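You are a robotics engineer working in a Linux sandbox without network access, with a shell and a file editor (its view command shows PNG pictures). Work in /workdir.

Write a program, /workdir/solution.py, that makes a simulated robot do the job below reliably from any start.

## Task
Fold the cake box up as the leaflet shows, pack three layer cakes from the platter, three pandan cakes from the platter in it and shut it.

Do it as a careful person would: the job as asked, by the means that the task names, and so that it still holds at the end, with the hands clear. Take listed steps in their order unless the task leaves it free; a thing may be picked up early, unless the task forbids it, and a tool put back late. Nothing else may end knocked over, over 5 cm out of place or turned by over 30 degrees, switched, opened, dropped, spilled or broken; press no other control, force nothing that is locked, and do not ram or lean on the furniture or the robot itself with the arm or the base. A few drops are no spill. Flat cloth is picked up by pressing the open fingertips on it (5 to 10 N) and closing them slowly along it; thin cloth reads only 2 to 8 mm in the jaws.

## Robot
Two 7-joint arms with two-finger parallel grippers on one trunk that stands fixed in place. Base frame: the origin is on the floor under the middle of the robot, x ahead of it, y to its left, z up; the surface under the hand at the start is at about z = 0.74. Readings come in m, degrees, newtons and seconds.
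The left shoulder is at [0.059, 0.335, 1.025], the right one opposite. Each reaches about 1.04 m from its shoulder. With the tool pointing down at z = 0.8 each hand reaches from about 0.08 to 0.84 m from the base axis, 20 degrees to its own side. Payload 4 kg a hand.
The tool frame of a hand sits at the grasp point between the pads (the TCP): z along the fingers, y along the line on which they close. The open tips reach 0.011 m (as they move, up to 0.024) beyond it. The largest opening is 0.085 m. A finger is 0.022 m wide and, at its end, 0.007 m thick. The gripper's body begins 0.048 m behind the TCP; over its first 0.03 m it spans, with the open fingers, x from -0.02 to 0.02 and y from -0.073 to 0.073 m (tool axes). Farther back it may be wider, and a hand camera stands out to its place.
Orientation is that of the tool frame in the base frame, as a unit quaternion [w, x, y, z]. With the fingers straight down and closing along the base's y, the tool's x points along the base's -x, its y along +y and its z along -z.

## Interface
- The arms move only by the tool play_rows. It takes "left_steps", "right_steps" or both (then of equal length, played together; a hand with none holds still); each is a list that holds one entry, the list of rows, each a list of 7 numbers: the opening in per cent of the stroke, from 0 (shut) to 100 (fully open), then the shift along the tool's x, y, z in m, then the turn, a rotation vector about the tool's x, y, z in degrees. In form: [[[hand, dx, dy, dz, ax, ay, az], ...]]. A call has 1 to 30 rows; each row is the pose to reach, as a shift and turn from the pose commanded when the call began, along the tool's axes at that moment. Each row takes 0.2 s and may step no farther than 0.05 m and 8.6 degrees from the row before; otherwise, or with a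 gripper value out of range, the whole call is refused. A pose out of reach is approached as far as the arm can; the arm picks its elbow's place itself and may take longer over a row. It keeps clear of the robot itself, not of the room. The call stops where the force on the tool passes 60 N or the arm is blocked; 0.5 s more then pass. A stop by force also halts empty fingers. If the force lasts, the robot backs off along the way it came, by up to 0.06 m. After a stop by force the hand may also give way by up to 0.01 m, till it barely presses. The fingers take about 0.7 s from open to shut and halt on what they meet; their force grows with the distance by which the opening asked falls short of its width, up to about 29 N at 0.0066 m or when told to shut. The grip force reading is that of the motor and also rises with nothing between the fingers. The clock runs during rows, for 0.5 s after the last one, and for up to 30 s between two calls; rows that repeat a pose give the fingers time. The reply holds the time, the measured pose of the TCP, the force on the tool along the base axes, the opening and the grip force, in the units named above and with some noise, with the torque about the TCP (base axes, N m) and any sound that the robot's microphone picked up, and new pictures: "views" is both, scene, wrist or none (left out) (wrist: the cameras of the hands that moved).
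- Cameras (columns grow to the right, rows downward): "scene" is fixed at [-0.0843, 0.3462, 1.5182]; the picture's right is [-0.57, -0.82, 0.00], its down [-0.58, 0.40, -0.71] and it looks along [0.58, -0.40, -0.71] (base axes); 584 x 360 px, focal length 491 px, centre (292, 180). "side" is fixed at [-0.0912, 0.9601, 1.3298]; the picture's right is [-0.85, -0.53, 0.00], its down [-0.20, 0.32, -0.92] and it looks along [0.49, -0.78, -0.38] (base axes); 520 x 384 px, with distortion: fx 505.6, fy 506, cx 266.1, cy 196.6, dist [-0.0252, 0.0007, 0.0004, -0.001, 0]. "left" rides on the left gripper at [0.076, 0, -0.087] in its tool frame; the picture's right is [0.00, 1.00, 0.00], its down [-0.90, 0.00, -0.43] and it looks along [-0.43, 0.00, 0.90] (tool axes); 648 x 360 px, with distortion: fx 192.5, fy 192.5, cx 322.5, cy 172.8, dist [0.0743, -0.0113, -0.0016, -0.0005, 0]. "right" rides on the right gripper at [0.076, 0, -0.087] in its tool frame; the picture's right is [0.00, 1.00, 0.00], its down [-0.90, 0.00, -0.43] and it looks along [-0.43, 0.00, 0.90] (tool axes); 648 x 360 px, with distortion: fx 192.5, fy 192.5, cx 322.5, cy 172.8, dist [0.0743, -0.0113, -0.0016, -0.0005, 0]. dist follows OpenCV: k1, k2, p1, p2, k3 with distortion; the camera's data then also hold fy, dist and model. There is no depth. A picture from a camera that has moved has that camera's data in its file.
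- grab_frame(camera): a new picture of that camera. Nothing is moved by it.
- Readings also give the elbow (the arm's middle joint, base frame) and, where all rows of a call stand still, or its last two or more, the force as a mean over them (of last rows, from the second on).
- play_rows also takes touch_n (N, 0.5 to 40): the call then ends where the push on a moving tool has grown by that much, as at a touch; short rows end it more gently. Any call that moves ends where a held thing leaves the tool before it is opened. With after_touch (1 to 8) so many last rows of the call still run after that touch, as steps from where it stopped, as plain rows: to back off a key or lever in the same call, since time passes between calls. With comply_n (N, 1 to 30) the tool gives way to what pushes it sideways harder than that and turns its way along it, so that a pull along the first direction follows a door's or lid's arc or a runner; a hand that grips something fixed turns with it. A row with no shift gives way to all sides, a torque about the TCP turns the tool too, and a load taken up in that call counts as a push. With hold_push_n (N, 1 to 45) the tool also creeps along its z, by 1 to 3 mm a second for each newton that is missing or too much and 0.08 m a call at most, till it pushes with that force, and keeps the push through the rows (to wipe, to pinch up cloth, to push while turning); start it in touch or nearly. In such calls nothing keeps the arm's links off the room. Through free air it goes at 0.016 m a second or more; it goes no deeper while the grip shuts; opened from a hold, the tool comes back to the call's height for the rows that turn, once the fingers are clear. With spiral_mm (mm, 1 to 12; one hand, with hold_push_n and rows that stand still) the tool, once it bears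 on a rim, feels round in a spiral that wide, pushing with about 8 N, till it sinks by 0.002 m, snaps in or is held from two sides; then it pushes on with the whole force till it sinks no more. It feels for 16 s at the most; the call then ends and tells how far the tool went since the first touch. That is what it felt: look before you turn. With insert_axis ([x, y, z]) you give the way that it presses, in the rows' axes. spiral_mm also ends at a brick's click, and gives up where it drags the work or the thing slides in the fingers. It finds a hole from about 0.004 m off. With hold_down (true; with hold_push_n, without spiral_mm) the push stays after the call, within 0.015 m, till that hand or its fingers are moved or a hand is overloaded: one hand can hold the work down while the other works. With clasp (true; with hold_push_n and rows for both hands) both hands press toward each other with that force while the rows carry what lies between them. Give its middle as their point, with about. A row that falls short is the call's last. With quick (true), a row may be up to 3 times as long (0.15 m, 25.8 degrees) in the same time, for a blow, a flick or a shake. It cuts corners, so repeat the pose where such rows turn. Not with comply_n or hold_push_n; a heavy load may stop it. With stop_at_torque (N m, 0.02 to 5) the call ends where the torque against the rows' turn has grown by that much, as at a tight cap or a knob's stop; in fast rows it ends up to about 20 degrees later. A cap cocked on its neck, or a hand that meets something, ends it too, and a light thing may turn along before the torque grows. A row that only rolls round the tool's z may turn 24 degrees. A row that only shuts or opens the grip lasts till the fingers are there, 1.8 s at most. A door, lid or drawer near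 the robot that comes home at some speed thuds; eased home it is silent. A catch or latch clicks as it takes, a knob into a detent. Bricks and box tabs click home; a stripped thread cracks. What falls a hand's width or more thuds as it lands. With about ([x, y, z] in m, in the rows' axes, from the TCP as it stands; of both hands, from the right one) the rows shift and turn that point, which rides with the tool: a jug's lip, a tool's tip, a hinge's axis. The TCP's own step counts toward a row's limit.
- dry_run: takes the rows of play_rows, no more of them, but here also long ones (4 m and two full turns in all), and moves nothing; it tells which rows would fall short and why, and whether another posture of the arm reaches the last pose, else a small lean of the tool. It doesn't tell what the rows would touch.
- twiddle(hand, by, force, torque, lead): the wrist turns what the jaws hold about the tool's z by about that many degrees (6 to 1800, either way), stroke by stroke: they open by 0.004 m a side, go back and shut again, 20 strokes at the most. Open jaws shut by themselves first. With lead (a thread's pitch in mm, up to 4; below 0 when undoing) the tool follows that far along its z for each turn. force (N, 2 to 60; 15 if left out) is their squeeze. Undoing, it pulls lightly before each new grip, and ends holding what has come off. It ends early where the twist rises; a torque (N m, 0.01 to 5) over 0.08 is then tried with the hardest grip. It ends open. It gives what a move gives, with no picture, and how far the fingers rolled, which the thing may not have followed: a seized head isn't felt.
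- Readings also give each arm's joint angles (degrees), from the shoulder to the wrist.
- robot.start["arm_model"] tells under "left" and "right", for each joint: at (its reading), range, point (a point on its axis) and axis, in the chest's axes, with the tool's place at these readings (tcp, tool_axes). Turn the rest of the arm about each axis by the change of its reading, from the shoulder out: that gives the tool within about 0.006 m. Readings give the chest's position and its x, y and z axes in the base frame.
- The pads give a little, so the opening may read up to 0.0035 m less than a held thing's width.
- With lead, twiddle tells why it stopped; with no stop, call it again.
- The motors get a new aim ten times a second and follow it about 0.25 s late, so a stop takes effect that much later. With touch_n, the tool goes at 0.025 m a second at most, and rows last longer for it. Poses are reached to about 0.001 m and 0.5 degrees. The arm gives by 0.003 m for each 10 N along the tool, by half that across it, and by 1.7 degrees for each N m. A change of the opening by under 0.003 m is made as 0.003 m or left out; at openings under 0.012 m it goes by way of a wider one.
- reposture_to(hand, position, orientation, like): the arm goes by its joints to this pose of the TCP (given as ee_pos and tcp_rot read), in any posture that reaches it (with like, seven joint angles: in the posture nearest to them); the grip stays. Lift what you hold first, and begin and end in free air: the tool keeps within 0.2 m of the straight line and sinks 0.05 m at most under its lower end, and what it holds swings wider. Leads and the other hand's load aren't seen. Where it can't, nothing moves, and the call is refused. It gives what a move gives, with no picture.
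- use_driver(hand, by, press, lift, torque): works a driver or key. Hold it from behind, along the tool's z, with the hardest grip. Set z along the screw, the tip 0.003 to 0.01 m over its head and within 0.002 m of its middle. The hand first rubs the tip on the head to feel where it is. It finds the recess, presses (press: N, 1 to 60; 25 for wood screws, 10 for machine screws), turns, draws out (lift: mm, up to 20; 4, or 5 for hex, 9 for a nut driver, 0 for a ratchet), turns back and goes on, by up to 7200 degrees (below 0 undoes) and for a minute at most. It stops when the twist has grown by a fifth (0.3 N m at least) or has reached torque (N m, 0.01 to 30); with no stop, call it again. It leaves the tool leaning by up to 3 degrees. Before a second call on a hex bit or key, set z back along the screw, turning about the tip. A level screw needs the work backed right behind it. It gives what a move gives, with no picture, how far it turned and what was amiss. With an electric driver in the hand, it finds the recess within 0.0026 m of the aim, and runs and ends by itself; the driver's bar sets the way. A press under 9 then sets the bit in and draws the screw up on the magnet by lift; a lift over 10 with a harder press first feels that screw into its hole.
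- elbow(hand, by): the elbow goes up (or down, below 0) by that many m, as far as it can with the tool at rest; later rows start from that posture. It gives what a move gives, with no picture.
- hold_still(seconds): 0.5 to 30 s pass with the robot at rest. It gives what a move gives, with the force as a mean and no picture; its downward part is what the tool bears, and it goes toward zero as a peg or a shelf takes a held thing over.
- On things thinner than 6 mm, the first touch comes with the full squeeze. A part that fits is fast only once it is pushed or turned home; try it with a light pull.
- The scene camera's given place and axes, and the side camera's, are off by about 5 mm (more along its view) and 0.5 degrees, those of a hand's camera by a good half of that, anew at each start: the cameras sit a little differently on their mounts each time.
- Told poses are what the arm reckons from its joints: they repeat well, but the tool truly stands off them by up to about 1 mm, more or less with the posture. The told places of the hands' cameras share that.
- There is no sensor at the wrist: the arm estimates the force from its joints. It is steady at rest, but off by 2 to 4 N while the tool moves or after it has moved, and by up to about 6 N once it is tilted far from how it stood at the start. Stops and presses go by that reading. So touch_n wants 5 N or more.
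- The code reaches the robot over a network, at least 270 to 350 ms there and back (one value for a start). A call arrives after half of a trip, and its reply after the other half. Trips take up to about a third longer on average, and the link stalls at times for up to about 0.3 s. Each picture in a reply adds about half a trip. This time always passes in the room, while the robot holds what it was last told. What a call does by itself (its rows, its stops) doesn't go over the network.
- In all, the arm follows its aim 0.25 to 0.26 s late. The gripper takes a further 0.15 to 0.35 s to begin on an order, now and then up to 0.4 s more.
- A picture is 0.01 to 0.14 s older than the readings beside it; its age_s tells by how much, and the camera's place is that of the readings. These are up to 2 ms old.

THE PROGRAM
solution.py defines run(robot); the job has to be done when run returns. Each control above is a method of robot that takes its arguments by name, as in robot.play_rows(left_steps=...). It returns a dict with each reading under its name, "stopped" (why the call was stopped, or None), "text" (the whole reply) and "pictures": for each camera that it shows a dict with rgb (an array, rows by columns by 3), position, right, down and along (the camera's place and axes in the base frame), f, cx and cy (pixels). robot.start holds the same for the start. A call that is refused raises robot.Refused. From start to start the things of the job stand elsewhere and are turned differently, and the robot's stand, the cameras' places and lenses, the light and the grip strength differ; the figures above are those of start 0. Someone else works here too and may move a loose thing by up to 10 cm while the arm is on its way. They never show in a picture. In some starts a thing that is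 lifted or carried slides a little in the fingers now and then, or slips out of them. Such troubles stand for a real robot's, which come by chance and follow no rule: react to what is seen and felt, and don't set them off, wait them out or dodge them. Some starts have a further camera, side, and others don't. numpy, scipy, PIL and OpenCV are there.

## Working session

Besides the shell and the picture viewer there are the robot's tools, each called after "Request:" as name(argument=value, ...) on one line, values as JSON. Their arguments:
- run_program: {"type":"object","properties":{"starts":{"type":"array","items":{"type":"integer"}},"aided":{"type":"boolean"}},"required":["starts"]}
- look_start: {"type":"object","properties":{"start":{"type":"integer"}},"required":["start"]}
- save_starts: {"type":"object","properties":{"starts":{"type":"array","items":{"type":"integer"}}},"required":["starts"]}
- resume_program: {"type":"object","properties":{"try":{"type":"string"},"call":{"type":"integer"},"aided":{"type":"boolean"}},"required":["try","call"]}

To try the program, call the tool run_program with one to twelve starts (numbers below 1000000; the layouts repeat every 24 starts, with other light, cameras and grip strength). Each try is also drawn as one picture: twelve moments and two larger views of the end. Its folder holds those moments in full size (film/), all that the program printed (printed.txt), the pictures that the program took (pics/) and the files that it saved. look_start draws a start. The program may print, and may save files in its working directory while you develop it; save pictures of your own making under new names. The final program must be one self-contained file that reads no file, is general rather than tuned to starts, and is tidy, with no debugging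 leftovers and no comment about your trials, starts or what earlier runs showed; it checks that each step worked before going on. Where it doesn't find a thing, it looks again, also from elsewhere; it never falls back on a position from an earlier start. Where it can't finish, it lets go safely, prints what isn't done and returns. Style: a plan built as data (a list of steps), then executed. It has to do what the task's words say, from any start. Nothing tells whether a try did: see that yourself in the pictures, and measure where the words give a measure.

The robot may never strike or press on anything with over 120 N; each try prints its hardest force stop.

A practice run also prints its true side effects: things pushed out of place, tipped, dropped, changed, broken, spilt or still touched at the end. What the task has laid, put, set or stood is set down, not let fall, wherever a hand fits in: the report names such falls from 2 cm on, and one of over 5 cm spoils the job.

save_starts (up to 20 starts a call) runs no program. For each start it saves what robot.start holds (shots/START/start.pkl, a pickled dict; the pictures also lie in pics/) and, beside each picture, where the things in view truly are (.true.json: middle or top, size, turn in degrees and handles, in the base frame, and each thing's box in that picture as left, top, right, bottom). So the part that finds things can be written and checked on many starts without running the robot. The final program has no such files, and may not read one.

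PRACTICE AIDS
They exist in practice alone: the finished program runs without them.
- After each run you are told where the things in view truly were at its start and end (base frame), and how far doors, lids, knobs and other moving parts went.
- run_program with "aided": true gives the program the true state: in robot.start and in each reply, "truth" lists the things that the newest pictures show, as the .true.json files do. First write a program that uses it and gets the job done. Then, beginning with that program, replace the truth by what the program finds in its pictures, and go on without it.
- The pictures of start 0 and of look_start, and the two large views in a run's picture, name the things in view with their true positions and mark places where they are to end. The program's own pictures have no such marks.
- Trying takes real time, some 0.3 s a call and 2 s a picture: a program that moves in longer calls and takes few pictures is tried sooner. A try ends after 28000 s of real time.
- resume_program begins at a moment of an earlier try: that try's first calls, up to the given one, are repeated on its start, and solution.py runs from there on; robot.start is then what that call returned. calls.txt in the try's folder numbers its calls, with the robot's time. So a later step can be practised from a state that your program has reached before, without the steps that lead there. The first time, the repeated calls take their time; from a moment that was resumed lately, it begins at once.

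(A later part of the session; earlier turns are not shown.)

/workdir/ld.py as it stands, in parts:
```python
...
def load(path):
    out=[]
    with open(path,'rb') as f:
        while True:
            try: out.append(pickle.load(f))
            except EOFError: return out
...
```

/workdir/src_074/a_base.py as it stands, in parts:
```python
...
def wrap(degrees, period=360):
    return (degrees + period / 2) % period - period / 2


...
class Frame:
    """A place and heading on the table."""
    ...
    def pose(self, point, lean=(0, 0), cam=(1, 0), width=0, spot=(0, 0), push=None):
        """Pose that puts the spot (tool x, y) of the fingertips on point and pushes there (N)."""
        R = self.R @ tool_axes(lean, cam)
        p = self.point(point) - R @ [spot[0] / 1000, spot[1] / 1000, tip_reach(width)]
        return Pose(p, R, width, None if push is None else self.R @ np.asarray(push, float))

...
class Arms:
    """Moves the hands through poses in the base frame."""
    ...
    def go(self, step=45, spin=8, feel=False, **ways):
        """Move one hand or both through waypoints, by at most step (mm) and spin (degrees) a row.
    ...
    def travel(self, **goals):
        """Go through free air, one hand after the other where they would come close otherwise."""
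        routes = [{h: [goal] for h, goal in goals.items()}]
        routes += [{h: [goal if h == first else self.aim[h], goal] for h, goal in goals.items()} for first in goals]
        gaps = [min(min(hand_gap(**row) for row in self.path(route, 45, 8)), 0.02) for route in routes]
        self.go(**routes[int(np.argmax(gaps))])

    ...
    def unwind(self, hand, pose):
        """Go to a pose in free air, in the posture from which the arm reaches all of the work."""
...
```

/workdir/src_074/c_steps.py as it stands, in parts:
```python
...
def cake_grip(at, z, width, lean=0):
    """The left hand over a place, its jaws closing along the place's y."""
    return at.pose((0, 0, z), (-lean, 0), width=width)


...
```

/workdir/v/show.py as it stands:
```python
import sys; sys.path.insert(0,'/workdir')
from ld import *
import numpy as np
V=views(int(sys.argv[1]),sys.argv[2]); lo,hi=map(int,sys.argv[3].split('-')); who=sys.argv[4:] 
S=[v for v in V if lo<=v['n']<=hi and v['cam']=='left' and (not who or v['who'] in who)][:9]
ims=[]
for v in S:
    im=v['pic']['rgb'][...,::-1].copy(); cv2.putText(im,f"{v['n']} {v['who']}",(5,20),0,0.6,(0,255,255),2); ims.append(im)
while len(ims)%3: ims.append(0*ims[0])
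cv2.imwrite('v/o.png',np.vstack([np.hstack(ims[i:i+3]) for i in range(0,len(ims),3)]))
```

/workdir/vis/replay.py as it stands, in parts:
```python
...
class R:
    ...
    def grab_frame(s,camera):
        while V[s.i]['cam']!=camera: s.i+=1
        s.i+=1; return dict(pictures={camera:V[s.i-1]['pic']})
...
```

```bash
cd /workdir; for s in 0 2 3 4 7 9 10 13 16 19 21 22; do echo "== $s"; awk '/## pack pandan/{exit} /## pack layer/{printf "\n %s:",$5} /close_on:1106/{a=$0} /pack_cake:1181/{ if(a!=""){match(a,/w[0-9.]+ g[0-9.]+/); x=substr(a,RSTART,RLENGTH); match($0,/w[0-9.]+ g[0-9.]+/); y=substr($0,RSTART,RLENGTH); match($0,/cake\[[^]]*\]/); z=substr($0,RSTART,RLENGTH); n=split(z,p,/[ \]]+/); printf " [%s > %s %s]",x,y,p[n-1]; a=""}}' runs/074_start$s/log.txt; echo; done 2>&1 | cut -c1-220
```

```text
== 0

 1: [w28.4 g1.8 > w28.4 g0.8 -21.] [w28.4 g1.1 > w28.4 g0.6 -21.]
 2: [w28.1 g0.0 > w28.1 g0.1 -83.] [w28.4 g0.2 > w28.4 g0.1 -84.] [w28.4 g0.1 > w28.4 g0.1 -83.] [w28.1 g0.1 > w28.1 g0.0 -83.] [w28.7 g0.0 > w28.7 g0.1 -84.]
== 2

 1: [w28.8 g0.1 > w28.8 g0.0 -83.] [w28.5 g0.8 > w28.5 g1.4 -21.] [w28.5 g0.8 > w28.5 g1.5 -22.]
 2: [w28.8 g1.0 > w28.8 g1.6 -22.] [w28.8 g1.4 > w28.8 g1.0 -21.]
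 3: [w28.8 g0.0 > w28.8 g0.0 -84.] [w28.8 g0.1 > w28.8 g0.1 -83.] [w28.5 g0.0 > w28.5 g0.1 -83.] [w28.5 g0.0 > w28.5 g0.0 -83.] [w28.8 g0.1 > w28.8 g0.0 -83.]
== 3

 1: [w28.3 g1.5 > w28.8 g1.5 -22.] [w27.3 g2.6 > w27.3 g1.6 -22.]
 2: [w28.3 g1.2 > w28.3 g0.7 -22.] [w28.3 g1.8 > w28.3 g1.2 -21.]
 3: [w28.3 g1.0 > w28.3 g1.0 -19.] [w28.8 g1.2 > w28.8 g1.2 -22.]
== 4

 1: [w27.6 g3.9 > w27.3 g2.5 -24.] [w28.8 g1.7 > w28.8 g0.8 -17.]
 2: [w27.6 g3.1 > w27.6 g2.6 -24.] [w28.5 g4.0 > w28.5 g3.8 -19.]
 3: [w28.5 g1.2 > w28.5 g1.5 -23.] [w28.8 g1.7 > w28.8 g0.9 -14.]
== 7

 1: [w27.3 g3.6 > w27.3 g3.0 -24.] [w28.7 g1.3 > w28.7 g1.2 -22.]
 2: [w28.7 g1.0 > w28.7 g1.0 -22.] [w28.7 g1.0 > w28.7 g1.2 -17.]
 3: [w28.4 g1.4 > w28.4 g1.6 -22.] [w28.7 g1.9 > w28.7 g1.3 -15.]
== 9

 1: [w28.7 g1.7 > w28.7 g1.2 -21.] [w28.7 g1.1 > w28.7 g1.3 -23.]
 2: [w28.7 g1.1 > w28.7 g2.0 -22.] [w28.7 g1.3 > w28.7 g0.9 -22.]
 3:
== 10

 1: [w28.3 g1.7 > w28.3 g0.6 -21.] [w27.1 g3.2 > w27.1 g2.3 -24.]
 2: [w28.8 g1.2 > w28.8 g1.3 -21.] [w26.9 g4.0 > w26.9 g2.5 -23.]
 3: [w27.1 g3.1 > w27.1 g2.7 -23.] [w28.3 g1.5 > w28.3 g1.8 -19.]
== 13

 1: [w28.5 g0.8 > w28.5 g0.9 -23.] [w28.5 g1.7 > w28.5 g1.2 -27.]
 2: [w27.2 g2.5 > w27.2 g1.4 -24.] [w27.2 g3.3 > w27.2 g2.6 -28.]
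 3: [w27.2 g3.0 > w26.9 g2.2 -23.] [w27.2 g2.6 > w27.2 g2.5 -27.]
== 16

 1: [w27.2 g2.6 > w27.2 g2.1 -24.] [w28.8 g2.4 > w28.4 g0.8 -27.]
 2: [w28.4 g1.7 > w28.4 g1.2 -22.] [w28.4 g0.4 > w28.4 g0.7 -22.]
 3: [w28.4 g1.2 > w28.4 g1.3 -22.] [w27.2 g3.0 > w27.2 g2.7 -27.]
== 19

 1: [w28.9 g1.1 > w28.9 g1.2 -23.] [w29.6 g2.8 > w29.3 g1.2 -31.] [w29.6 g3.1 > w29.3 g2.0 -22.]
 2: [w28.5 g1.8 > w28.5 g1.6 -22.] [w28.9 g2.9 > w28.5 g1.8 -17.]
 3: [w28.9 g1.4 > w28.9 g0.8 -22.] [w28.5 g0.6 > w28.9 g0.5 -22.]
== 21

 1: [w27.1 g2.8 > w27.1 g2.0 -23.] [w28.3 g0.8 > w28.3 g0.8 -22.]
 2: [w28.8 g1.5 > w28.8 g1.3 -22.] [w28.8 g0.2 > w28.8 g0.0 -73.] [w28.3 g1.0 > w28.3 g0.7 -22.]
 3:
== 22

 1: [w28.5 g1.3 > w28.5 g1.8 -23.] [w28.5 g1.8 > w28.5 g1.3 -21.]
 2: [w27.5 g2.8 > w27.5 g2.3 -22.] [w27.2 g3.0 > w27.5 g2.8 -21.]
 3: [w28.5 g1.5 > w28.8 g0.4 -16.] [w28.8 g0.9 > w28.8 g1.2 -22.]
```

```bash
cd /workdir; python3 v/show.py 74 2 465-485; cat e_sq2.py; cat mke.sh; diff <(sed -n '/def light_opening/,/^$/p;/def close_on/,/^def set_down/p;/def pack_cake/,/^def backing/p' src_068/c_steps.py) /dev/null | cut -c3-
```

```text
import json
def run(robot):
    robot.start.setdefault('arm_model',MODEL0)
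    arms=Arms(robot); rng=np.random.default_rng(2); out=[]
    arms.aim['left']=arms.aim['left']._replace(width=28.25)
    arms.go(step=20,left=raised(arms.aim['left'],-61)); arms.go(left=arms.aim['left']._replace(width=40)); arms.go(left=raised(arms.aim['left'],90))
    T=robot.grab_frame(camera='scene')['truth']
    P=[t for k in ('pandan','layer') for t in T if t['name']==k+' cake']
    def rd(): r=arms.reply; return [round(r['left_width']*1000,1),r['left_gripper_force'],'S'*bool(r['stopped'])]
    for t,(a,relief,N) in zip(P,STYLES):
        c=t['centre']; layer='layer' in t['name']; W=44 if layer else 54
        at=Frame(c[0],c[1],t['yaw']-180 if layer else -45)
        arms.travel(left=cake_grip(at,100,W)); low=cake_grip(at,13,a); arms.go(left=low._replace(width=W))
        for k in range(N):
            arms.go(left=low._replace(width=W+rng.uniform(-2,1))); rec=[(a,relief),rd()[0]]
            arms.go(left=[raised(low,0.5)._replace(width=a)]+[low._replace(width=a+relief)]*4); rec+=rd()
            arms.go(left=[raised(arms.aim['left'],0.5),arms.aim['left']]); rec+=rd()
            out.append(rec)
        arms.go(left=low._replace(width=W)); arms.go(left=cake_grip(at,100,W))
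    json.dump(out,open('g.json','w'))
#!/bin/bash
cd /workdir; (cat src/a_base.py src/b_model.py src/b_cakes.py src/b_eyes.py src/c_steps.py src/d_plan.py; grep "^MODEL0" src/z_dev.py; cat v/state6.txt $1; echo "$2") > solution.py; python3 -c "import solution"
43d0
def light_opening(arms, pose, nominal):
    """An opening near nominal that the jaws reach in full, found by trying it in free air.

def pack_cake(seat, job, attempt):
    """Take a cake with a light grip and set it down at its seat in the box."""
    arms, width = job.arms, CAKE_SIZE[seat.kind][1]
    goal = Frame(*job.box.point((seat.x, seat.y, 0))[:2], job.box.yaw + seat.turn)
    if attempt:
        arms.travel(left=cake_grip(goal, 110, STROKE))
        job.note_cakes(job.eyes.view('left'))
        if job.taken(seat):
            return
    cake = job.loose_cake(seat.kind)
    above = cake_grip(grip_place(cake, job.obstacles(cake))[0], 100, width + 14)
    arms.travel(left=above)
    grip = light_opening(arms, above, LIGHT_GRIP[seat.kind])
    cake = hover_over(job, cake)
    (at, room), z = grip_place(cake, job.obstacles(cake)), PLATTER_FLOOR + 9
    opening = width + 2 * np.clip(room - 11, 3.5, 7)
    arms.go(left=cake_grip(at, 62 if job.near_box(cake, 45) else 45, opening))
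    arms.go(feel=True, left=cake_grip(at, z, grip)._replace(width=opening))
    arms.go(left=cake_grip(at, z, grip))
    job.cakes.remove(cake)

    def set_down(place, z):
        with suppress(Trouble):
            arms.go(step=15, left=cake_grip(place, z, grip))
        arms.go(left=arms.aim['left']._replace(width=width + 5))
        arms.go(step=20, left=cake_grip(place, CARRYING_HEIGHT, width + 5))
    try:
        for place, step in ((at, 20), (goal, 35)):
            arms.go(step=step, left=cake_grip(place, CARRYING_HEIGHT, grip))
            if not job.holds(seat.kind, place):
                raise Trouble('the cake has left the jaws')
        job.check_box(['left'])
    except Trouble:
        arms.go(step=35, left=cake_grip(at, CARRYING_HEIGHT, grip))
        set_down(at, z if job.holds(seat.kind, at) else z + 16)
        raise
    set_down(goal, 12.5)


def backing(box, y, z, lean=40):
```

View /workdir/v/o.png

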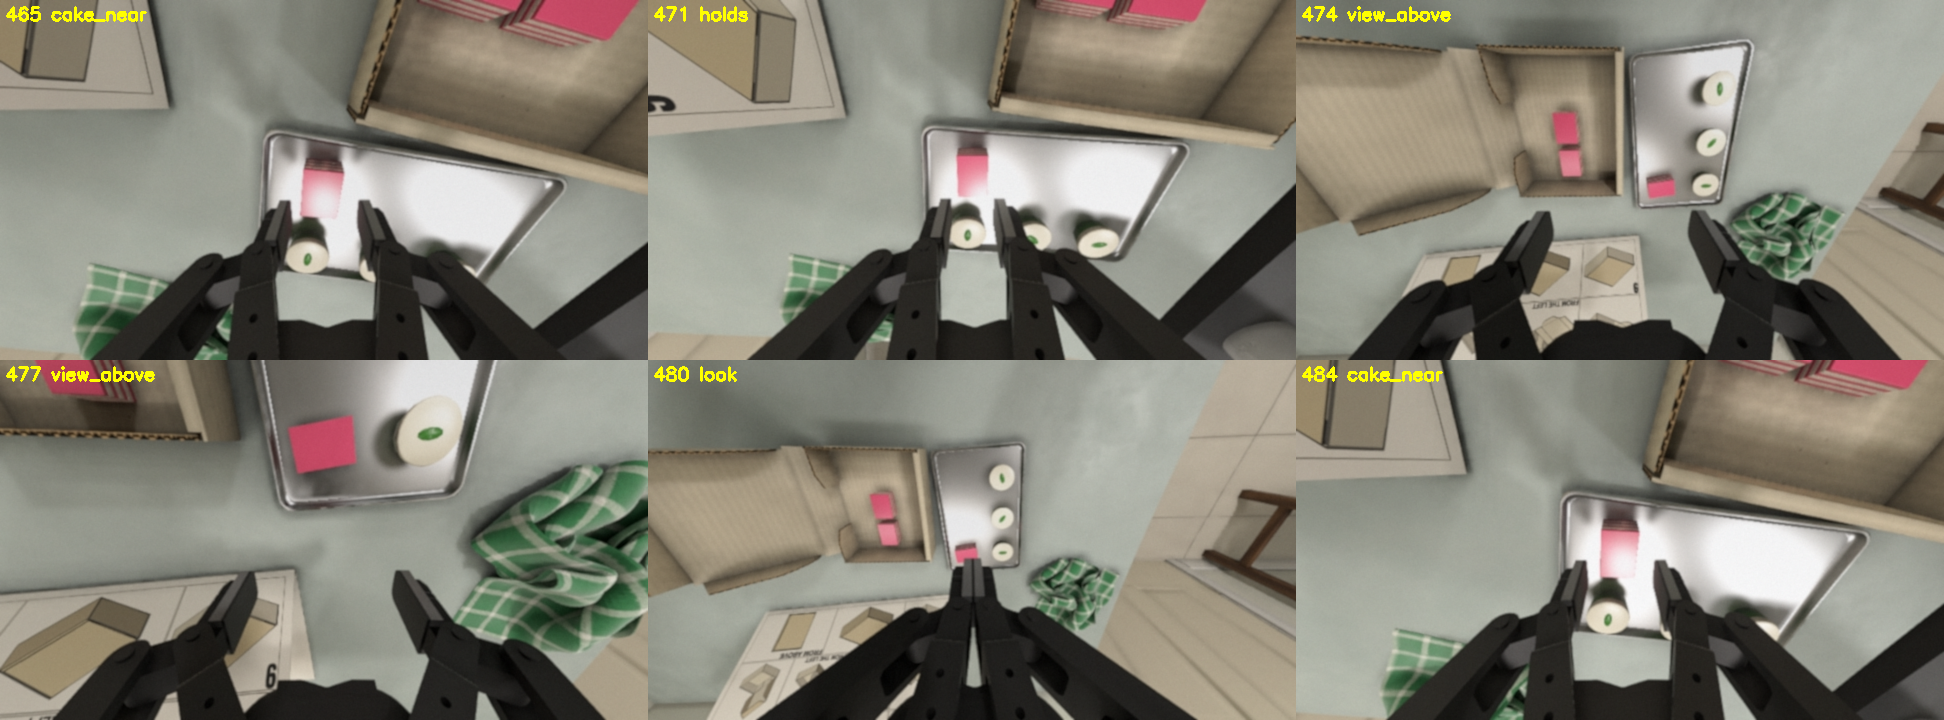

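```bash
cd /workdir; cat > e_w.py <<'E'

import json
def run(robot):
    arms=Arms(robot); out=[]
    arms.unwind('left',Frame(0.45,0.17,180).pose((0,0,300)))
    arms.unwind('right',Frame(0.45,-0.3,180).pose((0,0,300)))
    T=robot.grab_frame(camera='scene')['truth']
    P=[t for k in ('layer','pandan') for t in T if t['name']==k+' cake']
    def rd(): r=arms.reply; return [round(r['left_width']*1000,1),r['left_gripper_force']]
    for t in P:
        c=t['centre']; layer='layer' in t['name']; W=44 if layer else 54; nom=30 if layer else 40
        ease=np.degrees(np.arctan2(c[1]-0.335,c[0]-0.059))-80
        at=Frame(c[0],c[1],ease+wrap(t['yaw']-ease,180) if layer else ease)
        arms.travel(left=cake_grip(at,60,W)); rec=[]
        for sq in (1.8,3.0,1.8,4.0) if layer else (2.5,3.7):
            arms.go(left=cake_grip(at,15.5,nom-sq)._replace(width=W))
            arms.go(step=0.5,left=cake_grip(at,13,nom-sq)); rec.append(rd())
        arms.go(left=cake_grip(at,15.5,nom-sq)._replace(width=W)); arms.go(left=cake_grip(at,60,W))
        out.append([t['name'][0],c[:2],t['yaw'],t['size'],rec])
    json.dump(out,open('g.json','w'))
E
./mke.sh e_w.py ""; echo ok
```

```text
ok
```

Request:
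run_program(starts=[0,2,4,9,16,21], aided=true)

```text
start 0: the program ran to its end; ended at 103 s after 62 calls; force stops 0; side effects: layer cake broken; picture: runs/075_start0/film.png
truly, at the start (base frame, m): cake box middle [0.507, -0.184, 0.741], turned -159.0 degrees; layer cake middle [0.502, 0.212, 0.755], turned -82.0 degrees; cake box inside top [0.507, -0.185, 0.743], turned -159.0 degrees; layer cake middle [0.363, 0.197, 0.755], turned -80.0 degrees; layer cake middle [0.433, 0.204, 0.755], turned -89.0 degrees; pandan cake middle [0.37, 0.127, 0.755], turned -84.0 degrees; pandan cake middle [0.51, 0.142, 0.755], turned 16.0 degrees; pandan cake middle [0.44, 0.135, 0.755], turned -34.0 degrees; platter middle [0.436, 0.171, 0.746], turned -84.0 degrees; cake box front wall middle [0.47, -0.089, 0.741], turned to -0.0 degrees (shut 90.0, open 0.0); cake box right front ear middle [0.362, -0.13, 0.741], turned to -0.0 degrees (shut 90.0, open 0.0); cake box wall top middle [0.46, -0.064, 0.741], turned to -0.0 degrees (shut 90.0, open 0.0); cake box right side middle [0.399, -0.226, 0.741], turned to 0.0 degrees (shut 90.0, open 0.0); cake box inner wall middle [0.45, -0.038, 0.741], turned to 0.0 degrees (shut 90.0, open 0.0); cake box left front ear middle [0.578, -0.046, 0.741], turned to -0.0 degrees (shut 90.0, open 0.0); cake box back wall middle [0.544, -0.278, 0.741], turned to -0.0 degrees (shut 90.0, open 0.0)
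truly, at the end (base frame, m): cake box middle [0.507, -0.184, 0.741], turned -159.0 degrees; layer cake middle [0.503, 0.212, 0.755], turned -82.0 degrees; cake box inside top [0.507, -0.185, 0.743], turned -159.0 degrees; layer cake middle [0.363, 0.197, 0.755], turned -80.0 degrees; layer cake middle [0.434, 0.205, 0.755], turned -89.0 degrees; pandan cake middle [0.37, 0.127, 0.755], turned -88.0 degrees; pandan cake middle [0.511, 0.142, 0.755], turned 18.0 degrees; pandan cake middle [0.44, 0.135, 0.755], turned -31.0 degrees; platter middle [0.436, 0.171, 0.746], turned -84.0 degrees; cake box inner wall middle [0.45, -0.038, 0.741], turned to 0.0 degrees (shut 90.0, open 0.0); cake box wall top middle [0.46, -0.064, 0.741], turned to -0.0 degrees (shut 90.0, open 0.0); cake box front wall middle [0.47, -0.089, 0.741], turned to -0.0 degrees (shut 90.0, open 0.0); cake box left front ear middle [0.578, -0.046, 0.741], turned to -0.0 degrees (shut 90.0, open 0.0); cake box right front ear middle [0.362, -0.13, 0.741], turned to -0.0 degrees (shut 90.0, open 0.0); cake box right back ear middle [0.435, -0.32, 0.741], turned to 0.0 degrees (shut 90.0, open 0.0); cake box right side middle [0.399, -0.226, 0.741], turned to 0.0 degrees (shut 90.0, open 0.0)
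truly, parts that move: cake box front wall turns from 90 (shut) to 0 (open) degrees: -0 at the start, -0 to -0 on the way, -0 at the end; cake box right front ear turns from 90 (shut) to 0 (open) degrees: -0 at the start, -0 to -0 on the way, -0 at the end; cake box wall top turns from 90 (shut) to 0 (open) degrees: -0 at the start, -0 to -0 on the way, -0 at the end; cake box right side turns from 90 (shut) to 0 (open) degrees: 0 at the start, 0 to 0 on the way, 0 at the end; cake box inner wall turns from 90 (shut) to 0 (open) degrees: 0 at the start, 0 to 0 on the way, 0 at the end; cake box left front ear turns from 90 (shut) to 0 (open) degrees: -0 at the start, -0 to -0 on the way, -0 at the end; cake box back wall turns from 90 (shut) to 0 (open) degrees: -0 at the start, -0 to -0 on the way, -0 at the end; cake box right back ear turns from 90 (shut) to 0 (open) degrees: 0 at the start, 0 to 0 on the way, 0 at the end

start 2: the program ran to its end; ended at 107 s after 62 calls; force stops 0; side effects: none; picture: runs/075_start2/film.png
truly, at the start (base frame, m): cake box middle [0.491, -0.181, 0.741], turned 171.0 degrees; layer cake middle [0.461, 0.109, 0.755], turned 89.0 degrees; cake box inside top [0.491, -0.182, 0.743], turned 171.0 degrees; layer cake middle [0.53, 0.115, 0.755], turned 98.0 degrees; layer cake middle [0.391, 0.104, 0.755], turned 96.0 degrees; pandan cake middle [0.525, 0.184, 0.755], turned 94.0 degrees; pandan cake middle [0.455, 0.179, 0.755], turned 144.0 degrees; pandan cake middle [0.385, 0.174, 0.755], turned -166.0 degrees; platter middle [0.458, 0.143, 0.746], turned 94.0 degrees; green napkin middle [0.638, 0.341, 0.755], its own corners [[0.609, 0.32, 0.741], [0.583, 0.35, 0.77], [0.576, 0.401, 0.743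], [0.734, 0.267, 0.741]], 29% lying open; cake box front wall middle [0.508, -0.081, 0.741], turned to -0.0 degrees (shut 90.0, open 0.0); cake box right front ear middle [0.393, -0.061, 0.741], turned to -0.0 degrees (shut 90.0, open 0.0); cake box right side middle [0.377, -0.162, 0.741], turned to 0.0 degrees (shut 90.0, open 0.0); cake box wall top middle [0.512, -0.053, 0.741], turned to -0.0 degrees (shut 90.0, open 0.0); cake box inner wall middle [0.516, -0.026, 0.741], turned to -0.0 degrees (shut 90.0, open 0.0); cake box back wall middle [0.475, -0.281, 0.741], turned to -0.0 degrees (shut 90.0, open 0.0)
truly, at the end (base frame, m): cake box middle [0.491, -0.181, 0.741], turned 171.0 degrees; layer cake middle [0.504, 0.116, 0.754], turned 99.0 degrees; cake box inside top [0.491, -0.182, 0.743], turned 171.0 degrees; layer cake middle [0.459, 0.111, 0.755], turned 89.0 degrees; layer cake middle [0.391, 0.104, 0.755], turned 96.0 degrees; pandan cake middle [0.524, 0.185, 0.755], turned 94.0 degrees; pandan cake middle [0.455, 0.18, 0.755], turned 145.0 degrees; pandan cake middle [0.384, 0.174, 0.755], turned -164.0 degrees; platter middle [0.455, 0.143, 0.746], turned 94.0 degrees; cake box right front ear middle [0.393, -0.061, 0.741], turned to -0.0 degrees (shut 90.0, open 0.0); cake box inner wall middle [0.516, -0.026, 0.741], turned to -0.0 degrees (shut 90.0, open 0.0); cake box wall top middle [0.512, -0.053, 0.741], turned to -0.0 degrees (shut 90.0, open 0.0); cake box front wall middle [0.508, -0.081, 0.741], turned to -0.0 degrees (shut 90.0, open 0.0); green napkin middle [0.638, 0.341, 0.755], its own corners [[0.609, 0.32, 0.741], [0.583, 0.35, 0.77], [0.576, 0.401, 0.743], [0.734, 0.267, 0.741]], 29% lying open; cake box back wall middle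 [0.475, -0.281, 0.741], turned to -0.0 degrees (shut 90.0, open 0.0); cake box lid middle [0.46, -0.375, 0.741], turned to 0.0 degrees (shut 90.0, open 0.0)
truly, parts that move: cake box front wall turns from 90 (shut) to 0 (open) degrees: -0 at the start, -0 to -0 on the way, -0 at the end; cake box right front ear turns from 90 (shut) to 0 (open) degrees: -0 at the start, -0 to -0 on the way, -0 at the end; cake box right side turns from 90 (shut) to 0 (open) degrees: 0 at the start, 0 to 0 on the way, 0 at the end; cake box wall top turns from 90 (shut) to 0 (open) degrees: -0 at the start, -0 to -0 on the way, -0 at the end; cake box inner wall turns from 90 (shut) to 0 (open) degrees: -0 at the start, -0 to -0 on the way, -0 at the end; cake box back wall turns from 90 (shut) to 0 (open) degrees: -0 at the start, -0 to -0 on the way, -0 at the end; cake box right back ear turns from 90 (shut) to 0 (open) degrees: 0 at the start, 0 to 0 on the way, 0 at the end; cake box lid turns from 90 (shut) to 0 (open) degrees: 0 at the start, 0 to 0 on the way, 0 at the end

start 4: the program ran to its end; ended at 102 s after 59 calls; force stops 0; side effects: none; picture: runs/075_start4/film.png
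truly, at the start (base frame, m): cake box middle [0.507, -0.235, 0.741], turned 159.0 degrees; layer cake middle [0.403, 0.145, 0.755], turned 117.0 degrees; cake box inside top [0.506, -0.237, 0.743], turned 159.0 degrees; layer cake middle [0.53, 0.204, 0.755], turned 119.0 degrees; layer cake middle [0.466, 0.175, 0.755], turned 110.0 degrees; pandan cake middle [0.501, 0.267, 0.755], turned 115.0 degrees; pandan cake middle [0.437, 0.238, 0.755], turned 165.0 degrees; pandan cake middle [0.373, 0.209, 0.755], turned -145.0 degrees; cake box wall top middle [0.552, -0.114, 0.741], turned to -0.0 degrees (shut 90.0, open 0.0); cake box inner wall middle [0.562, -0.089, 0.741], turned to -0.0 degrees (shut 90.0, open 0.0); cake box front wall middle [0.543, -0.14, 0.741], turned to -0.0 degrees (shut 90.0, open 0.0); cake box right front ear middle [0.434, -0.099, 0.741], turned to -0.0 degrees (shut 90.0, open 0.0); cake box left front ear middle [0.652, -0.18, 0.741], turned to -0.0 degrees (shut 90.0, open 0.0); cake box right side middle [0.398, -0.194, 0.741], turned to 0.0 degrees (shut 90.0, open 0.0); platter middle [0.452, 0.205, 0.746], turned 115.0 degrees; cake box left side middle [0.616, -0.276, 0.741], turned to 0.0 degrees (shut 90.0, open 0.0)
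truly, at the end (base frame, m): cake box middle [0.507, -0.235, 0.741], turned 159.0 degrees; layer cake middle [0.448, 0.187, 0.755], turned 107.0 degrees; cake box inside top [0.506, -0.237, 0.743], turned 159.0 degrees; layer cake middle [0.529, 0.204, 0.755], turned 119.0 degrees; pandan cake middle [0.501, 0.268, 0.755], turned 117.0 degrees; pandan cake middle [0.437, 0.238, 0.755], turned 164.0 degrees; pandan cake middle [0.373, 0.209, 0.755], turned -146.0 degrees; layer cake middle [0.402, 0.146, 0.755], turned 117.0 degrees; platter middle [0.451, 0.205, 0.746], turned 115.0 degrees; cake box right front ear middle [0.434, -0.099, 0.741], turned to -0.0 degrees (shut 90.0, open 0.0); cake box back wall middle [0.472, -0.33, 0.741], turned to -0.0 degrees (shut 90.0, open 0.0); cake box right back ear middle [0.363, -0.289, 0.741], turned to 0.0 degrees (shut 90.0, open 0.0); cake box right side middle [0.398, -0.194, 0.741], turned to 0.0 degrees (shut 90.0, open 0.0); cake box lid middle [0.438, -0.42, 0.741], turned to 0.0 degrees (shut 90.0, open 0.0); cake box right lid wing middle [0.338, -0.386, 0.741], turned to 0.0 degrees (shut 90.0, open 0.0); cake box left back ear middle [0.58, -0.37, 0.741], turned to 0.0 degrees (shut 90.0, open 0.0)
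truly, parts that move: cake box wall top turns from 90 (shut) to 0 (open) degrees: -0 at the start, -0 to -0 on the way, -0 at the end; cake box inner wall turns from 90 (shut) to 0 (open) degrees: -0 at the start, -0 to -0 on the way, -0 at the end; cake box front wall turns from 90 (shut) to 0 (open) degrees: -0 at the start, -0 to -0 on the way, -0 at the end; cake box right front ear turns from 90 (shut) to 0 (open) degrees: -0 at the start, -0 to -0 on the way, -0 at the end; cake box left front ear turns from 90 (shut) to 0 (open) degrees: -0 at the start, -0 to -0 on the way, -0 at the end; cake box right side turns from 90 (shut) to 0 (open) degrees: 0 at the start, 0 to 0 on the way, 0 at the end; cake box left side turns from 90 (shut) to 0 (open) degrees: 0 at the start, 0 to 0 on the way, 0 at the end; cake box back wall turns from 90 (shut) to 0 (open) degrees: -0 at the start, -0 to -0 on the way, -0 at the end

start 9: the program ran to its end; ended at 100 s after 58 calls; force stops 0; side effects: none; picture: runs/075_start9/film.png
truly, at the start (base frame, m): cake box middle [0.522, -0.209, 0.741], turned -164.0 degrees; layer cake middle [0.467, 0.177, 0.755], turned -111.0 degrees; cake box inside top [0.522, -0.211, 0.743], turned -164.0 degrees; layer cake middle [0.531, 0.148, 0.755], turned -120.0 degrees; layer cake middle [0.595, 0.119, 0.755], turned -113.0 degrees; pandan cake middle [0.566, 0.055, 0.755], turned -15.0 degrees; pandan cake middle [0.502, 0.084, 0.755], turned -65.0 degrees; pandan cake middle [0.438, 0.113, 0.755], turned -115.0 degrees; platter middle [0.517, 0.117, 0.746], turned -115.0 degrees; cake box right front ear middle [0.382, -0.142, 0.741], turned to -0.0 degrees (shut 90.0, open 0.0); cake box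 front wall middle [0.494, -0.112, 0.741], turned to -0.0 degrees (shut 90.0, open 0.0); cake box wall top middle [0.486, -0.085, 0.741], turned to -0.0 degrees (shut 90.0, open 0.0); cake box inner wall middle [0.479, -0.058, 0.741], turned to 0.0 degrees (shut 90.0, open 0.0); cake box right side middle [0.41, -0.241, 0.741], turned to 0.0 degrees (shut 90.0, open 0.0); green napkin middle [0.738, 0.29, 0.755], its own corners [[0.709, 0.269, 0.741], [0.684, 0.3, 0.77], [0.676, 0.351, 0.743], [0.834, 0.216, 0.741]], 29% lying open; cake box left front ear middle [0.605, -0.079, 0.741], turned to -0.0 degrees (shut 90.0, open 0.0)
truly, at the end (base frame, m): cake box middle [0.522, -0.209, 0.741], turned -164.0 degrees; layer cake middle [0.468, 0.176, 0.755], turned -111.0 degrees; cake box inside top [0.522, -0.211, 0.743], turned -164.0 degrees; layer cake middle [0.532, 0.147, 0.755], turned -120.0 degrees; layer cake middle [0.595, 0.118, 0.755], turned -113.0 degrees; pandan cake middle [0.567, 0.055, 0.755], turned -14.0 degrees; pandan cake middle [0.502, 0.084, 0.755], turned -62.0 degrees; pandan cake middle [0.438, 0.113, 0.755], turned -111.0 degrees; platter middle [0.517, 0.117, 0.746], turned -115.0 degrees; cake box inner wall middle [0.479, -0.058, 0.741], turned to 0.0 degrees (shut 90.0, open 0.0); cake box wall top middle [0.486, -0.085, 0.741], turned to -0.0 degrees (shut 90.0, open 0.0); cake box front wall middle [0.494, -0.112, 0.741], turned to -0.0 degrees (shut 90.0, open 0.0); cake box left front ear middle [0.605, -0.079, 0.741], turned to -0.0 degrees (shut 90.0, open 0.0); cake box right front ear middle [0.382, -0.142, 0.741], turned to -0.0 degrees (shut 90.0, open 0.0); cake box right back ear middle [0.438, -0.338, 0.741], turned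 to 0.0 degrees (shut 90.0, open 0.0); cake box right side middle [0.41, -0.241, 0.741], turned to 0.0 degrees (shut 90.0, open 0.0)
truly, parts that move: cake box right front ear turns from 90 (shut) to 0 (open) degrees: -0 at the start, -0 to -0 on the way, -0 at the end; cake box front wall turns from 90 (shut) to 0 (open) degrees: -0 at the start, -0 to -0 on the way, -0 at the end; cake box wall top turns from 90 (shut) to 0 (open) degrees: -0 at the start, -0 to -0 on the way, -0 at the end; cake box inner wall turns from 90 (shut) to 0 (open) degrees: 0 at the start, 0 to 0 on the way, 0 at the end; cake box right side turns from 90 (shut) to 0 (open) degrees: 0 at the start, 0 to 0 on the way, 0 at the end; cake box left front ear turns from 90 (shut) to 0 (open) degrees: -0 at the start, -0 to -0 on the way, -0 at the end; cake box left side turns from 90 (shut) to 0 (open) degrees: 0 at the start, 0 to 0 on the way, 0 at the end; cake box right back ear turns from 90 (shut) to 0 (open) degrees: 0 at the start, 0 to 0 on the way, 0 at the end

start 16: the program ran to its end; ended at 130 s after 64 calls; force stops 0; side effects: layer cake broken; layer cake broken; picture: runs/075_start16/film.png
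truly, at the start (base frame, m): cake box middle [0.418, -0.111, 0.741], turned -162.0 degrees; layer cake middle [0.452, 0.329, 0.755], turned -174.0 degrees; cake box inside top [0.418, -0.113, 0.743], turned -162.0 degrees; layer cake middle [0.457, 0.189, 0.755], turned -176.0 degrees; layer cake middle [0.455, 0.259, 0.755], turned 177.0 degrees; pandan cake middle [0.382, 0.326, 0.755], turned -178.0 degrees; pandan cake middle [0.387, 0.186, 0.755], turned -78.0 degrees; pandan cake middle [0.385, 0.256, 0.755], turned -128.0 degrees; cake box left side middle [0.528, -0.076, 0.741], turned to 0.0 degrees (shut 90.0, open 0.0); cake box front wall middle [0.387, -0.015, 0.741], turned to -0.0 degrees (shut 90.0, open 0.0); cake box left front ear middle [0.497, 0.021, 0.741], turned to -0.0 degrees (shut 90.0, open 0.0); cake box wall top middle [0.379, 0.012, 0.741], turned to -0.0 degrees (shut 90.0, open 0.0); cake box inner wall middle [0.37, 0.038, 0.741], turned to 0.0 degrees (shut 90.0, open 0.0); green napkin middle [0.688, 0.441, 0.755], its own corners [[0.659, 0.42, 0.741], [0.633, 0.45, 0.77], [0.626, 0.501, 0.743], [0.784, 0.367, 0.741]], 29% lying open; cake box back wall middle [0.448, -0.208, 0.741], turned to -0.0 degrees (shut 90.0, open 0.0); cake box left back ear middle [0.559, -0.172, 0.741], turned to 0.0 degrees (shut 90.0, open 0.0)
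truly, at the end (base frame, m): cake box middle [0.418, -0.111, 0.741], turned -162.0 degrees; layer cake middle [0.436, 0.305, 0.754], turned -173.0 degrees; cake box inside top [0.418, -0.113, 0.743], turned -162.0 degrees; layer cake middle [0.457, 0.189, 0.755], turned -176.0 degrees; layer cake middle [0.454, 0.259, 0.755], turned 177.0 degrees; pandan cake middle [0.381, 0.325, 0.755], turned -180.0 degrees; pandan cake middle [0.386, 0.187, 0.755], turned -79.0 degrees; pandan cake middle [0.384, 0.256, 0.755], turned -127.0 degrees; platter middle [0.421, 0.256, 0.746], turned -178.0 degrees; cake box inner wall middle [0.37, 0.038, 0.741], turned to 0.0 degrees (shut 90.0, open 0.0); cake box wall top middle [0.379, 0.012, 0.741], turned to -0.0 degrees (shut 90.0, open 0.0); cake box left front ear middle [0.497, 0.021, 0.741], turned to -0.0 degrees (shut 90.0, open 0.0); cake box front wall middle [0.387, -0.015, 0.741], turned to -0.0 degrees (shut 90.0, open 0.0); cake box lid middle [0.477, -0.3, 0.741], turned to 0.0 degrees (shut 90.0, open 0.0); cake box right lid wing middle [0.377, -0.334, 0.741], turned to 0.0 degrees (shut 90.0, open 0.0); cake box right front ear middle [0.276, -0.049, 0.741], turned to -0.0 degrees (shut 90.0, open 0.0)
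truly, parts that move: cake box left side turns from 90 (shut) to 0 (open) degrees: 0 at the start, 0 to 0 on the way, 0 at the end; cake box front wall turns from 90 (shut) to 0 (open) degrees: -0 at the start, -0 to -0 on the way, -0 at the end; cake box left front ear turns from 90 (shut) to 0 (open) degrees: -0 at the start, -0 to -0 on the way, -0 at the end; cake box wall top turns from 90 (shut) to 0 (open) degrees: -0 at the start, -0 to -0 on the way, -0 at the end; cake box inner wall turns from 90 (shut) to 0 (open) degrees: 0 at the start, 0 to 0 on the way, 0 at the end; cake box back wall turns from 90 (shut) to 0 (open) degrees: -0 at the start, -0 to -0 on the way, -0 at the end; cake box left back ear turns from 90 (shut) to 0 (open) degrees: 0 at the start, 0 to 0 on the way, 0 at the end; cake box right side turns from 90 (shut) to 0 (open) degrees: 0 at the start, 0 to 0 on the way, 0 at the end

start 21: the program ran to its end; ended at 109 s after 62 calls; force stops 0; side effects: none; picture: runs/075_start21/film.png
truly, at the start (base frame, m): cake box middle [0.519, -0.319, 0.741], turned 168.0 degrees; layer cake middle [0.54, -0.07, 0.755], turned 115.0 degrees; cake box inside top [0.519, -0.321, 0.743], turned 168.0 degrees; layer cake middle [0.604, -0.042, 0.755], turned 108.0 degrees; layer cake middle [0.669, -0.014, 0.755], turned 117.0 degrees; pandan cake middle [0.577, 0.022, 0.755], turned 163.0 degrees; pandan cake middle [0.512, -0.005, 0.755], turned -147.0 degrees; pandan cake middle [0.641, 0.05, 0.755], turned 113.0 degrees; platter middle [0.591, -0.011, 0.746], turned 113.0 degrees; cake box front wall middle [0.541, -0.22, 0.741], turned to -0.0 degrees (shut 90.0, open 0.0); cake box left side middle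 [0.633, -0.344, 0.741], turned to 0.0 degrees (shut 90.0, open 0.0); cake box wall top middle [0.547, -0.193, 0.741], turned to -0.0 degrees (shut 90.0, open 0.0); cake box left front ear middle [0.655, -0.244, 0.741], turned to -0.0 degrees (shut 90.0, open 0.0); cake box back wall middle [0.498, -0.418, 0.741], turned to -0.0 degrees (shut 90.0, open 0.0); cake box inner wall middle [0.553, -0.166, 0.741], turned to -0.0 degrees (shut 90.0, open 0.0); cake box right side middle [0.406, -0.294, 0.741], turned to 0.0 degrees (shut 90.0, open 0.0)
truly, at the end (base frame, m): cake box middle [0.519, -0.319, 0.741], turned 168.0 degrees; layer cake middle [0.539, -0.069, 0.755], turned 115.0 degrees; cake box inside top [0.519, -0.321, 0.743], turned 168.0 degrees; layer cake middle [0.604, -0.041, 0.755], turned 108.0 degrees; layer cake middle [0.669, -0.015, 0.755], turned 117.0 degrees; pandan cake middle [0.577, 0.022, 0.755], turned 164.0 degrees; pandan cake middle [0.512, -0.005, 0.755], turned -143.0 degrees; pandan cake middle [0.641, 0.05, 0.755], turned 113.0 degrees; platter middle [0.591, -0.011, 0.746], turned 113.0 degrees; cake box inner wall middle [0.553, -0.166, 0.741], turned to -0.0 degrees (shut 90.0, open 0.0); green napkin middle [0.738, 0.291, 0.755], its own corners [[0.709, 0.27, 0.741], [0.683, 0.3, 0.77], [0.676, 0.351, 0.743], [0.834, 0.217, 0.741]], 29% lying open; cake box wall top middle [0.547, -0.193, 0.741], turned to -0.0 degrees (shut 90.0, open 0.0); cake box front wall middle [0.541, -0.22, 0.741], turned to -0.0 degrees (shut 90.0, open 0.0); cake box left front ear middle [0.655, -0.244, 0.741], turned to -0.0 degrees (shut 90.0, open 0.0); cake box right side middle [0.406, -0.294, 0.741], turned to 0.0 degrees (shut 90.0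, open 0.0); cake box right front ear middle [0.428, -0.194, 0.741], turned to -0.0 degrees (shut 90.0, open 0.0)
truly, parts that move: cake box front wall turns from 90 (shut) to 0 (open) degrees: -0 at the start, -0 to -0 on the way, -0 at the end; cake box left side turns from 90 (shut) to 0 (open) degrees: 0 at the start, 0 to 0 on the way, 0 at the end; cake box wall top turns from 90 (shut) to 0 (open) degrees: -0 at the start, -0 to -0 on the way, -0 at the end; cake box left front ear turns from 90 (shut) to 0 (open) degrees: -0 at the start, -0 to -0 on the way, -0 at the end; cake box back wall turns from 90 (shut) to 0 (open) degrees: -0 at the start, -0 to -0 on the way, -0 at the end; cake box inner wall turns from 90 (shut) to 0 (open) degrees: -0 at the start, -0 to -0 on the way, -0 at the end; cake box right side turns from 90 (shut) to 0 (open) degrees: 0 at the start, 0 to 0 on the way, 0 at the end; cake box left back ear turns from 90 (shut) to 0 (open) degrees: 0 at the start, 0 to 0 on the way, 0 at the end
```

```bash
cd /workdir; python3 - <<'E'
import json
for s in (0,2,4,9,16,21):
    print('==',s)
    for k,c,yaw,size,rec in json.load(open(f'runs/075_start{s}/g.json')): print(k,c,yaw,size,rec)
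E
grep -n -i "stop" runs/075_start{0,16}/calls.txt | cut -c1-200| head
```

```text
== 0
l [0.502, 0.212] -82.0 [0.042, 0.03, 0.022] [[28.7, 0.0], [27.3, 0.8], [28.1, 0.0], [26.4, 0.8]]
l [0.363, 0.197] -80.0 [0.042, 0.03, 0.022] [[28.7, 0.4], [27.5, 1.8], [28.4, 0.8], [26.7, 3.0]]
l [0.433, 0.204] -89.0 [0.042, 0.03, 0.022] [[27.3, 2.2], [27.3, 3.1], [28.4, 1.5], [26.4, 3.5]]
p [0.37, 0.127] -84.0 [0.04, 0.039, 0.021] [[38.0, 0.5], [36.5, 2.3]]
p [0.51, 0.142] 16.0 [0.04, 0.039, 0.021] [[37.1, 1.8], [36.8, 1.6]]
p [0.44, 0.135] -34.0 [0.04, 0.039, 0.021] [[38.0, 1.1], [36.5, 1.9]]
== 2
l [0.461, 0.109] 89.0 [0.042, 0.03, 0.022] [[28.5, 1.1], [27.5, 0.3], [28.5, 0.0], [24.8, 2.3]]
l [0.53, 0.115] 98.0 [0.042, 0.03, 0.022] [[29.1, 0.6], [27.2, 1.2], [28.8, 1.6], [27.2, 1.3]]
l [0.391, 0.104] 96.0 [0.042, 0.03, 0.022] [[28.5, 1.5], [27.5, 1.0], [28.5, 0.0], [26.4, 0.4]]
p [0.525, 0.184] 94.0 [0.04, 0.039, 0.021] [[38.4, 1.2], [37.1, 1.6]]
p [0.455, 0.179] 144.0 [0.04, 0.039, 0.021] [[38.4, 1.2], [37.1, 2.1]]
p [0.385, 0.174] -166.0 [0.04, 0.039, 0.021] [[38.4, 1.0], [36.8, 2.0]]
== 4
l [0.403, 0.145] 117.0 [0.042, 0.03, 0.022] [[27.6, 3.2], [27.3, 4.3], [28.5, 2.3], [26.4, 1.2]]
l [0.53, 0.204] 119.0 [0.042, 0.03, 0.022] [[27.6, 3.8], [27.6, 3.4], [28.8, 1.8], [27.3, 4.1]]
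l [0.466, 0.175] 110.0 [0.042, 0.03, 0.022] [[30.0, 3.0], [29.7, 1.5], [30.3, 0.8], [27.9, 3.3]]
p [0.501, 0.267] 115.0 [0.04, 0.039, 0.021] [[38.1, 0.9], [36.9, 2.3]]
p [0.437, 0.238] 165.0 [0.04, 0.039, 0.021] [[36.9, 2.7], [37.2, 1.8]]
p [0.373, 0.209] -145.0 [0.04, 0.039, 0.021] [[37.2, 2.6], [37.2, 2.1]]
== 9
l [0.467, 0.177] -111.0 [0.042, 0.03, 0.022] [[28.3, 1.3], [27.3, 3.8], [27.6, 3.7], [26.2, 5.3]]
l [0.531, 0.148] -120.0 [0.042, 0.03, 0.022] [[28.3, 1.5], [27.6, 3.5], [28.7, 1.1], [26.9, 4.2]]
l [0.595, 0.119] -113.0 [0.042, 0.03, 0.022] [[27.6, 3.3], [27.6, 3.8], [28.7, 0.6], [27.3, 4.8]]
p [0.566, 0.055] -15.0 [0.04, 0.039, 0.021] [[37.1, 2.8], [36.7, 3.6]]
p [0.502, 0.084] -65.0 [0.04, 0.039, 0.021] [[38.1, 1.7], [36.7, 3.3]]
p [0.438, 0.113] -115.0 [0.04, 0.039, 0.021] [[38.1, 1.5], [36.4, 3.2]]
== 16
l [0.452, 0.329] -174.0 [0.042, 0.03, 0.022] [[28.4, 2.3], [27.2, 1.3], [28.4, 1.4], [27.2, 1.8]]
l [0.457, 0.189] -176.0 [0.042, 0.03, 0.022] [[28.4, 1.1], [26.4, 3.9], [28.4, 1.7], [26.4, 0.0]]
l [0.455, 0.259] 177.0 [0.042, 0.03, 0.022] [[27.2, 2.8], [27.6, 2.2], [26.8, 3.0], [26.4, 3.6]]
p [0.382, 0.326] -178.0 [0.04, 0.039, 0.021] [[38.0, 1.0], [36.8, 1.9]]
p [0.387, 0.186] -78.0 [0.04, 0.039, 0.021] [[37.6, 1.0], [36.4, 0.5]]
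p [0.385, 0.256] -128.0 [0.04, 0.039, 0.021] [[38.0, 1.5], [37.2, 1.8]]
== 21
l [0.54, -0.07] 115.0 [0.042, 0.03, 0.022] [[28.8, 1.5], [26.9, 3.3], [27.1, 2.1], [26.0, 4.0]]
l [0.604, -0.042] 108.0 [0.042, 0.03, 0.022] [[28.3, 1.4], [27.6, 1.6], [28.3, 0.0], [24.8, 2.6]]
l [0.669, -0.014] 117.0 [0.042, 0.03, 0.022] [[28.3, 1.0], [26.9, 3.1], [28.8, 0.0], [26.5, 1.8]]
p [0.577, 0.022] 163.0 [0.04, 0.039, 0.021] [[37.5, 2.0], [36.8, 0.7]]
p [0.512, -0.005] -147.0 [0.04, 0.039, 0.021] [[38.0, 0.5], [36.3, 1.6]]
p [0.641, 0.05] 113.0 [0.04, 0.039, 0.021] [[37.5, 1.0], [36.3, 2.5]]
```

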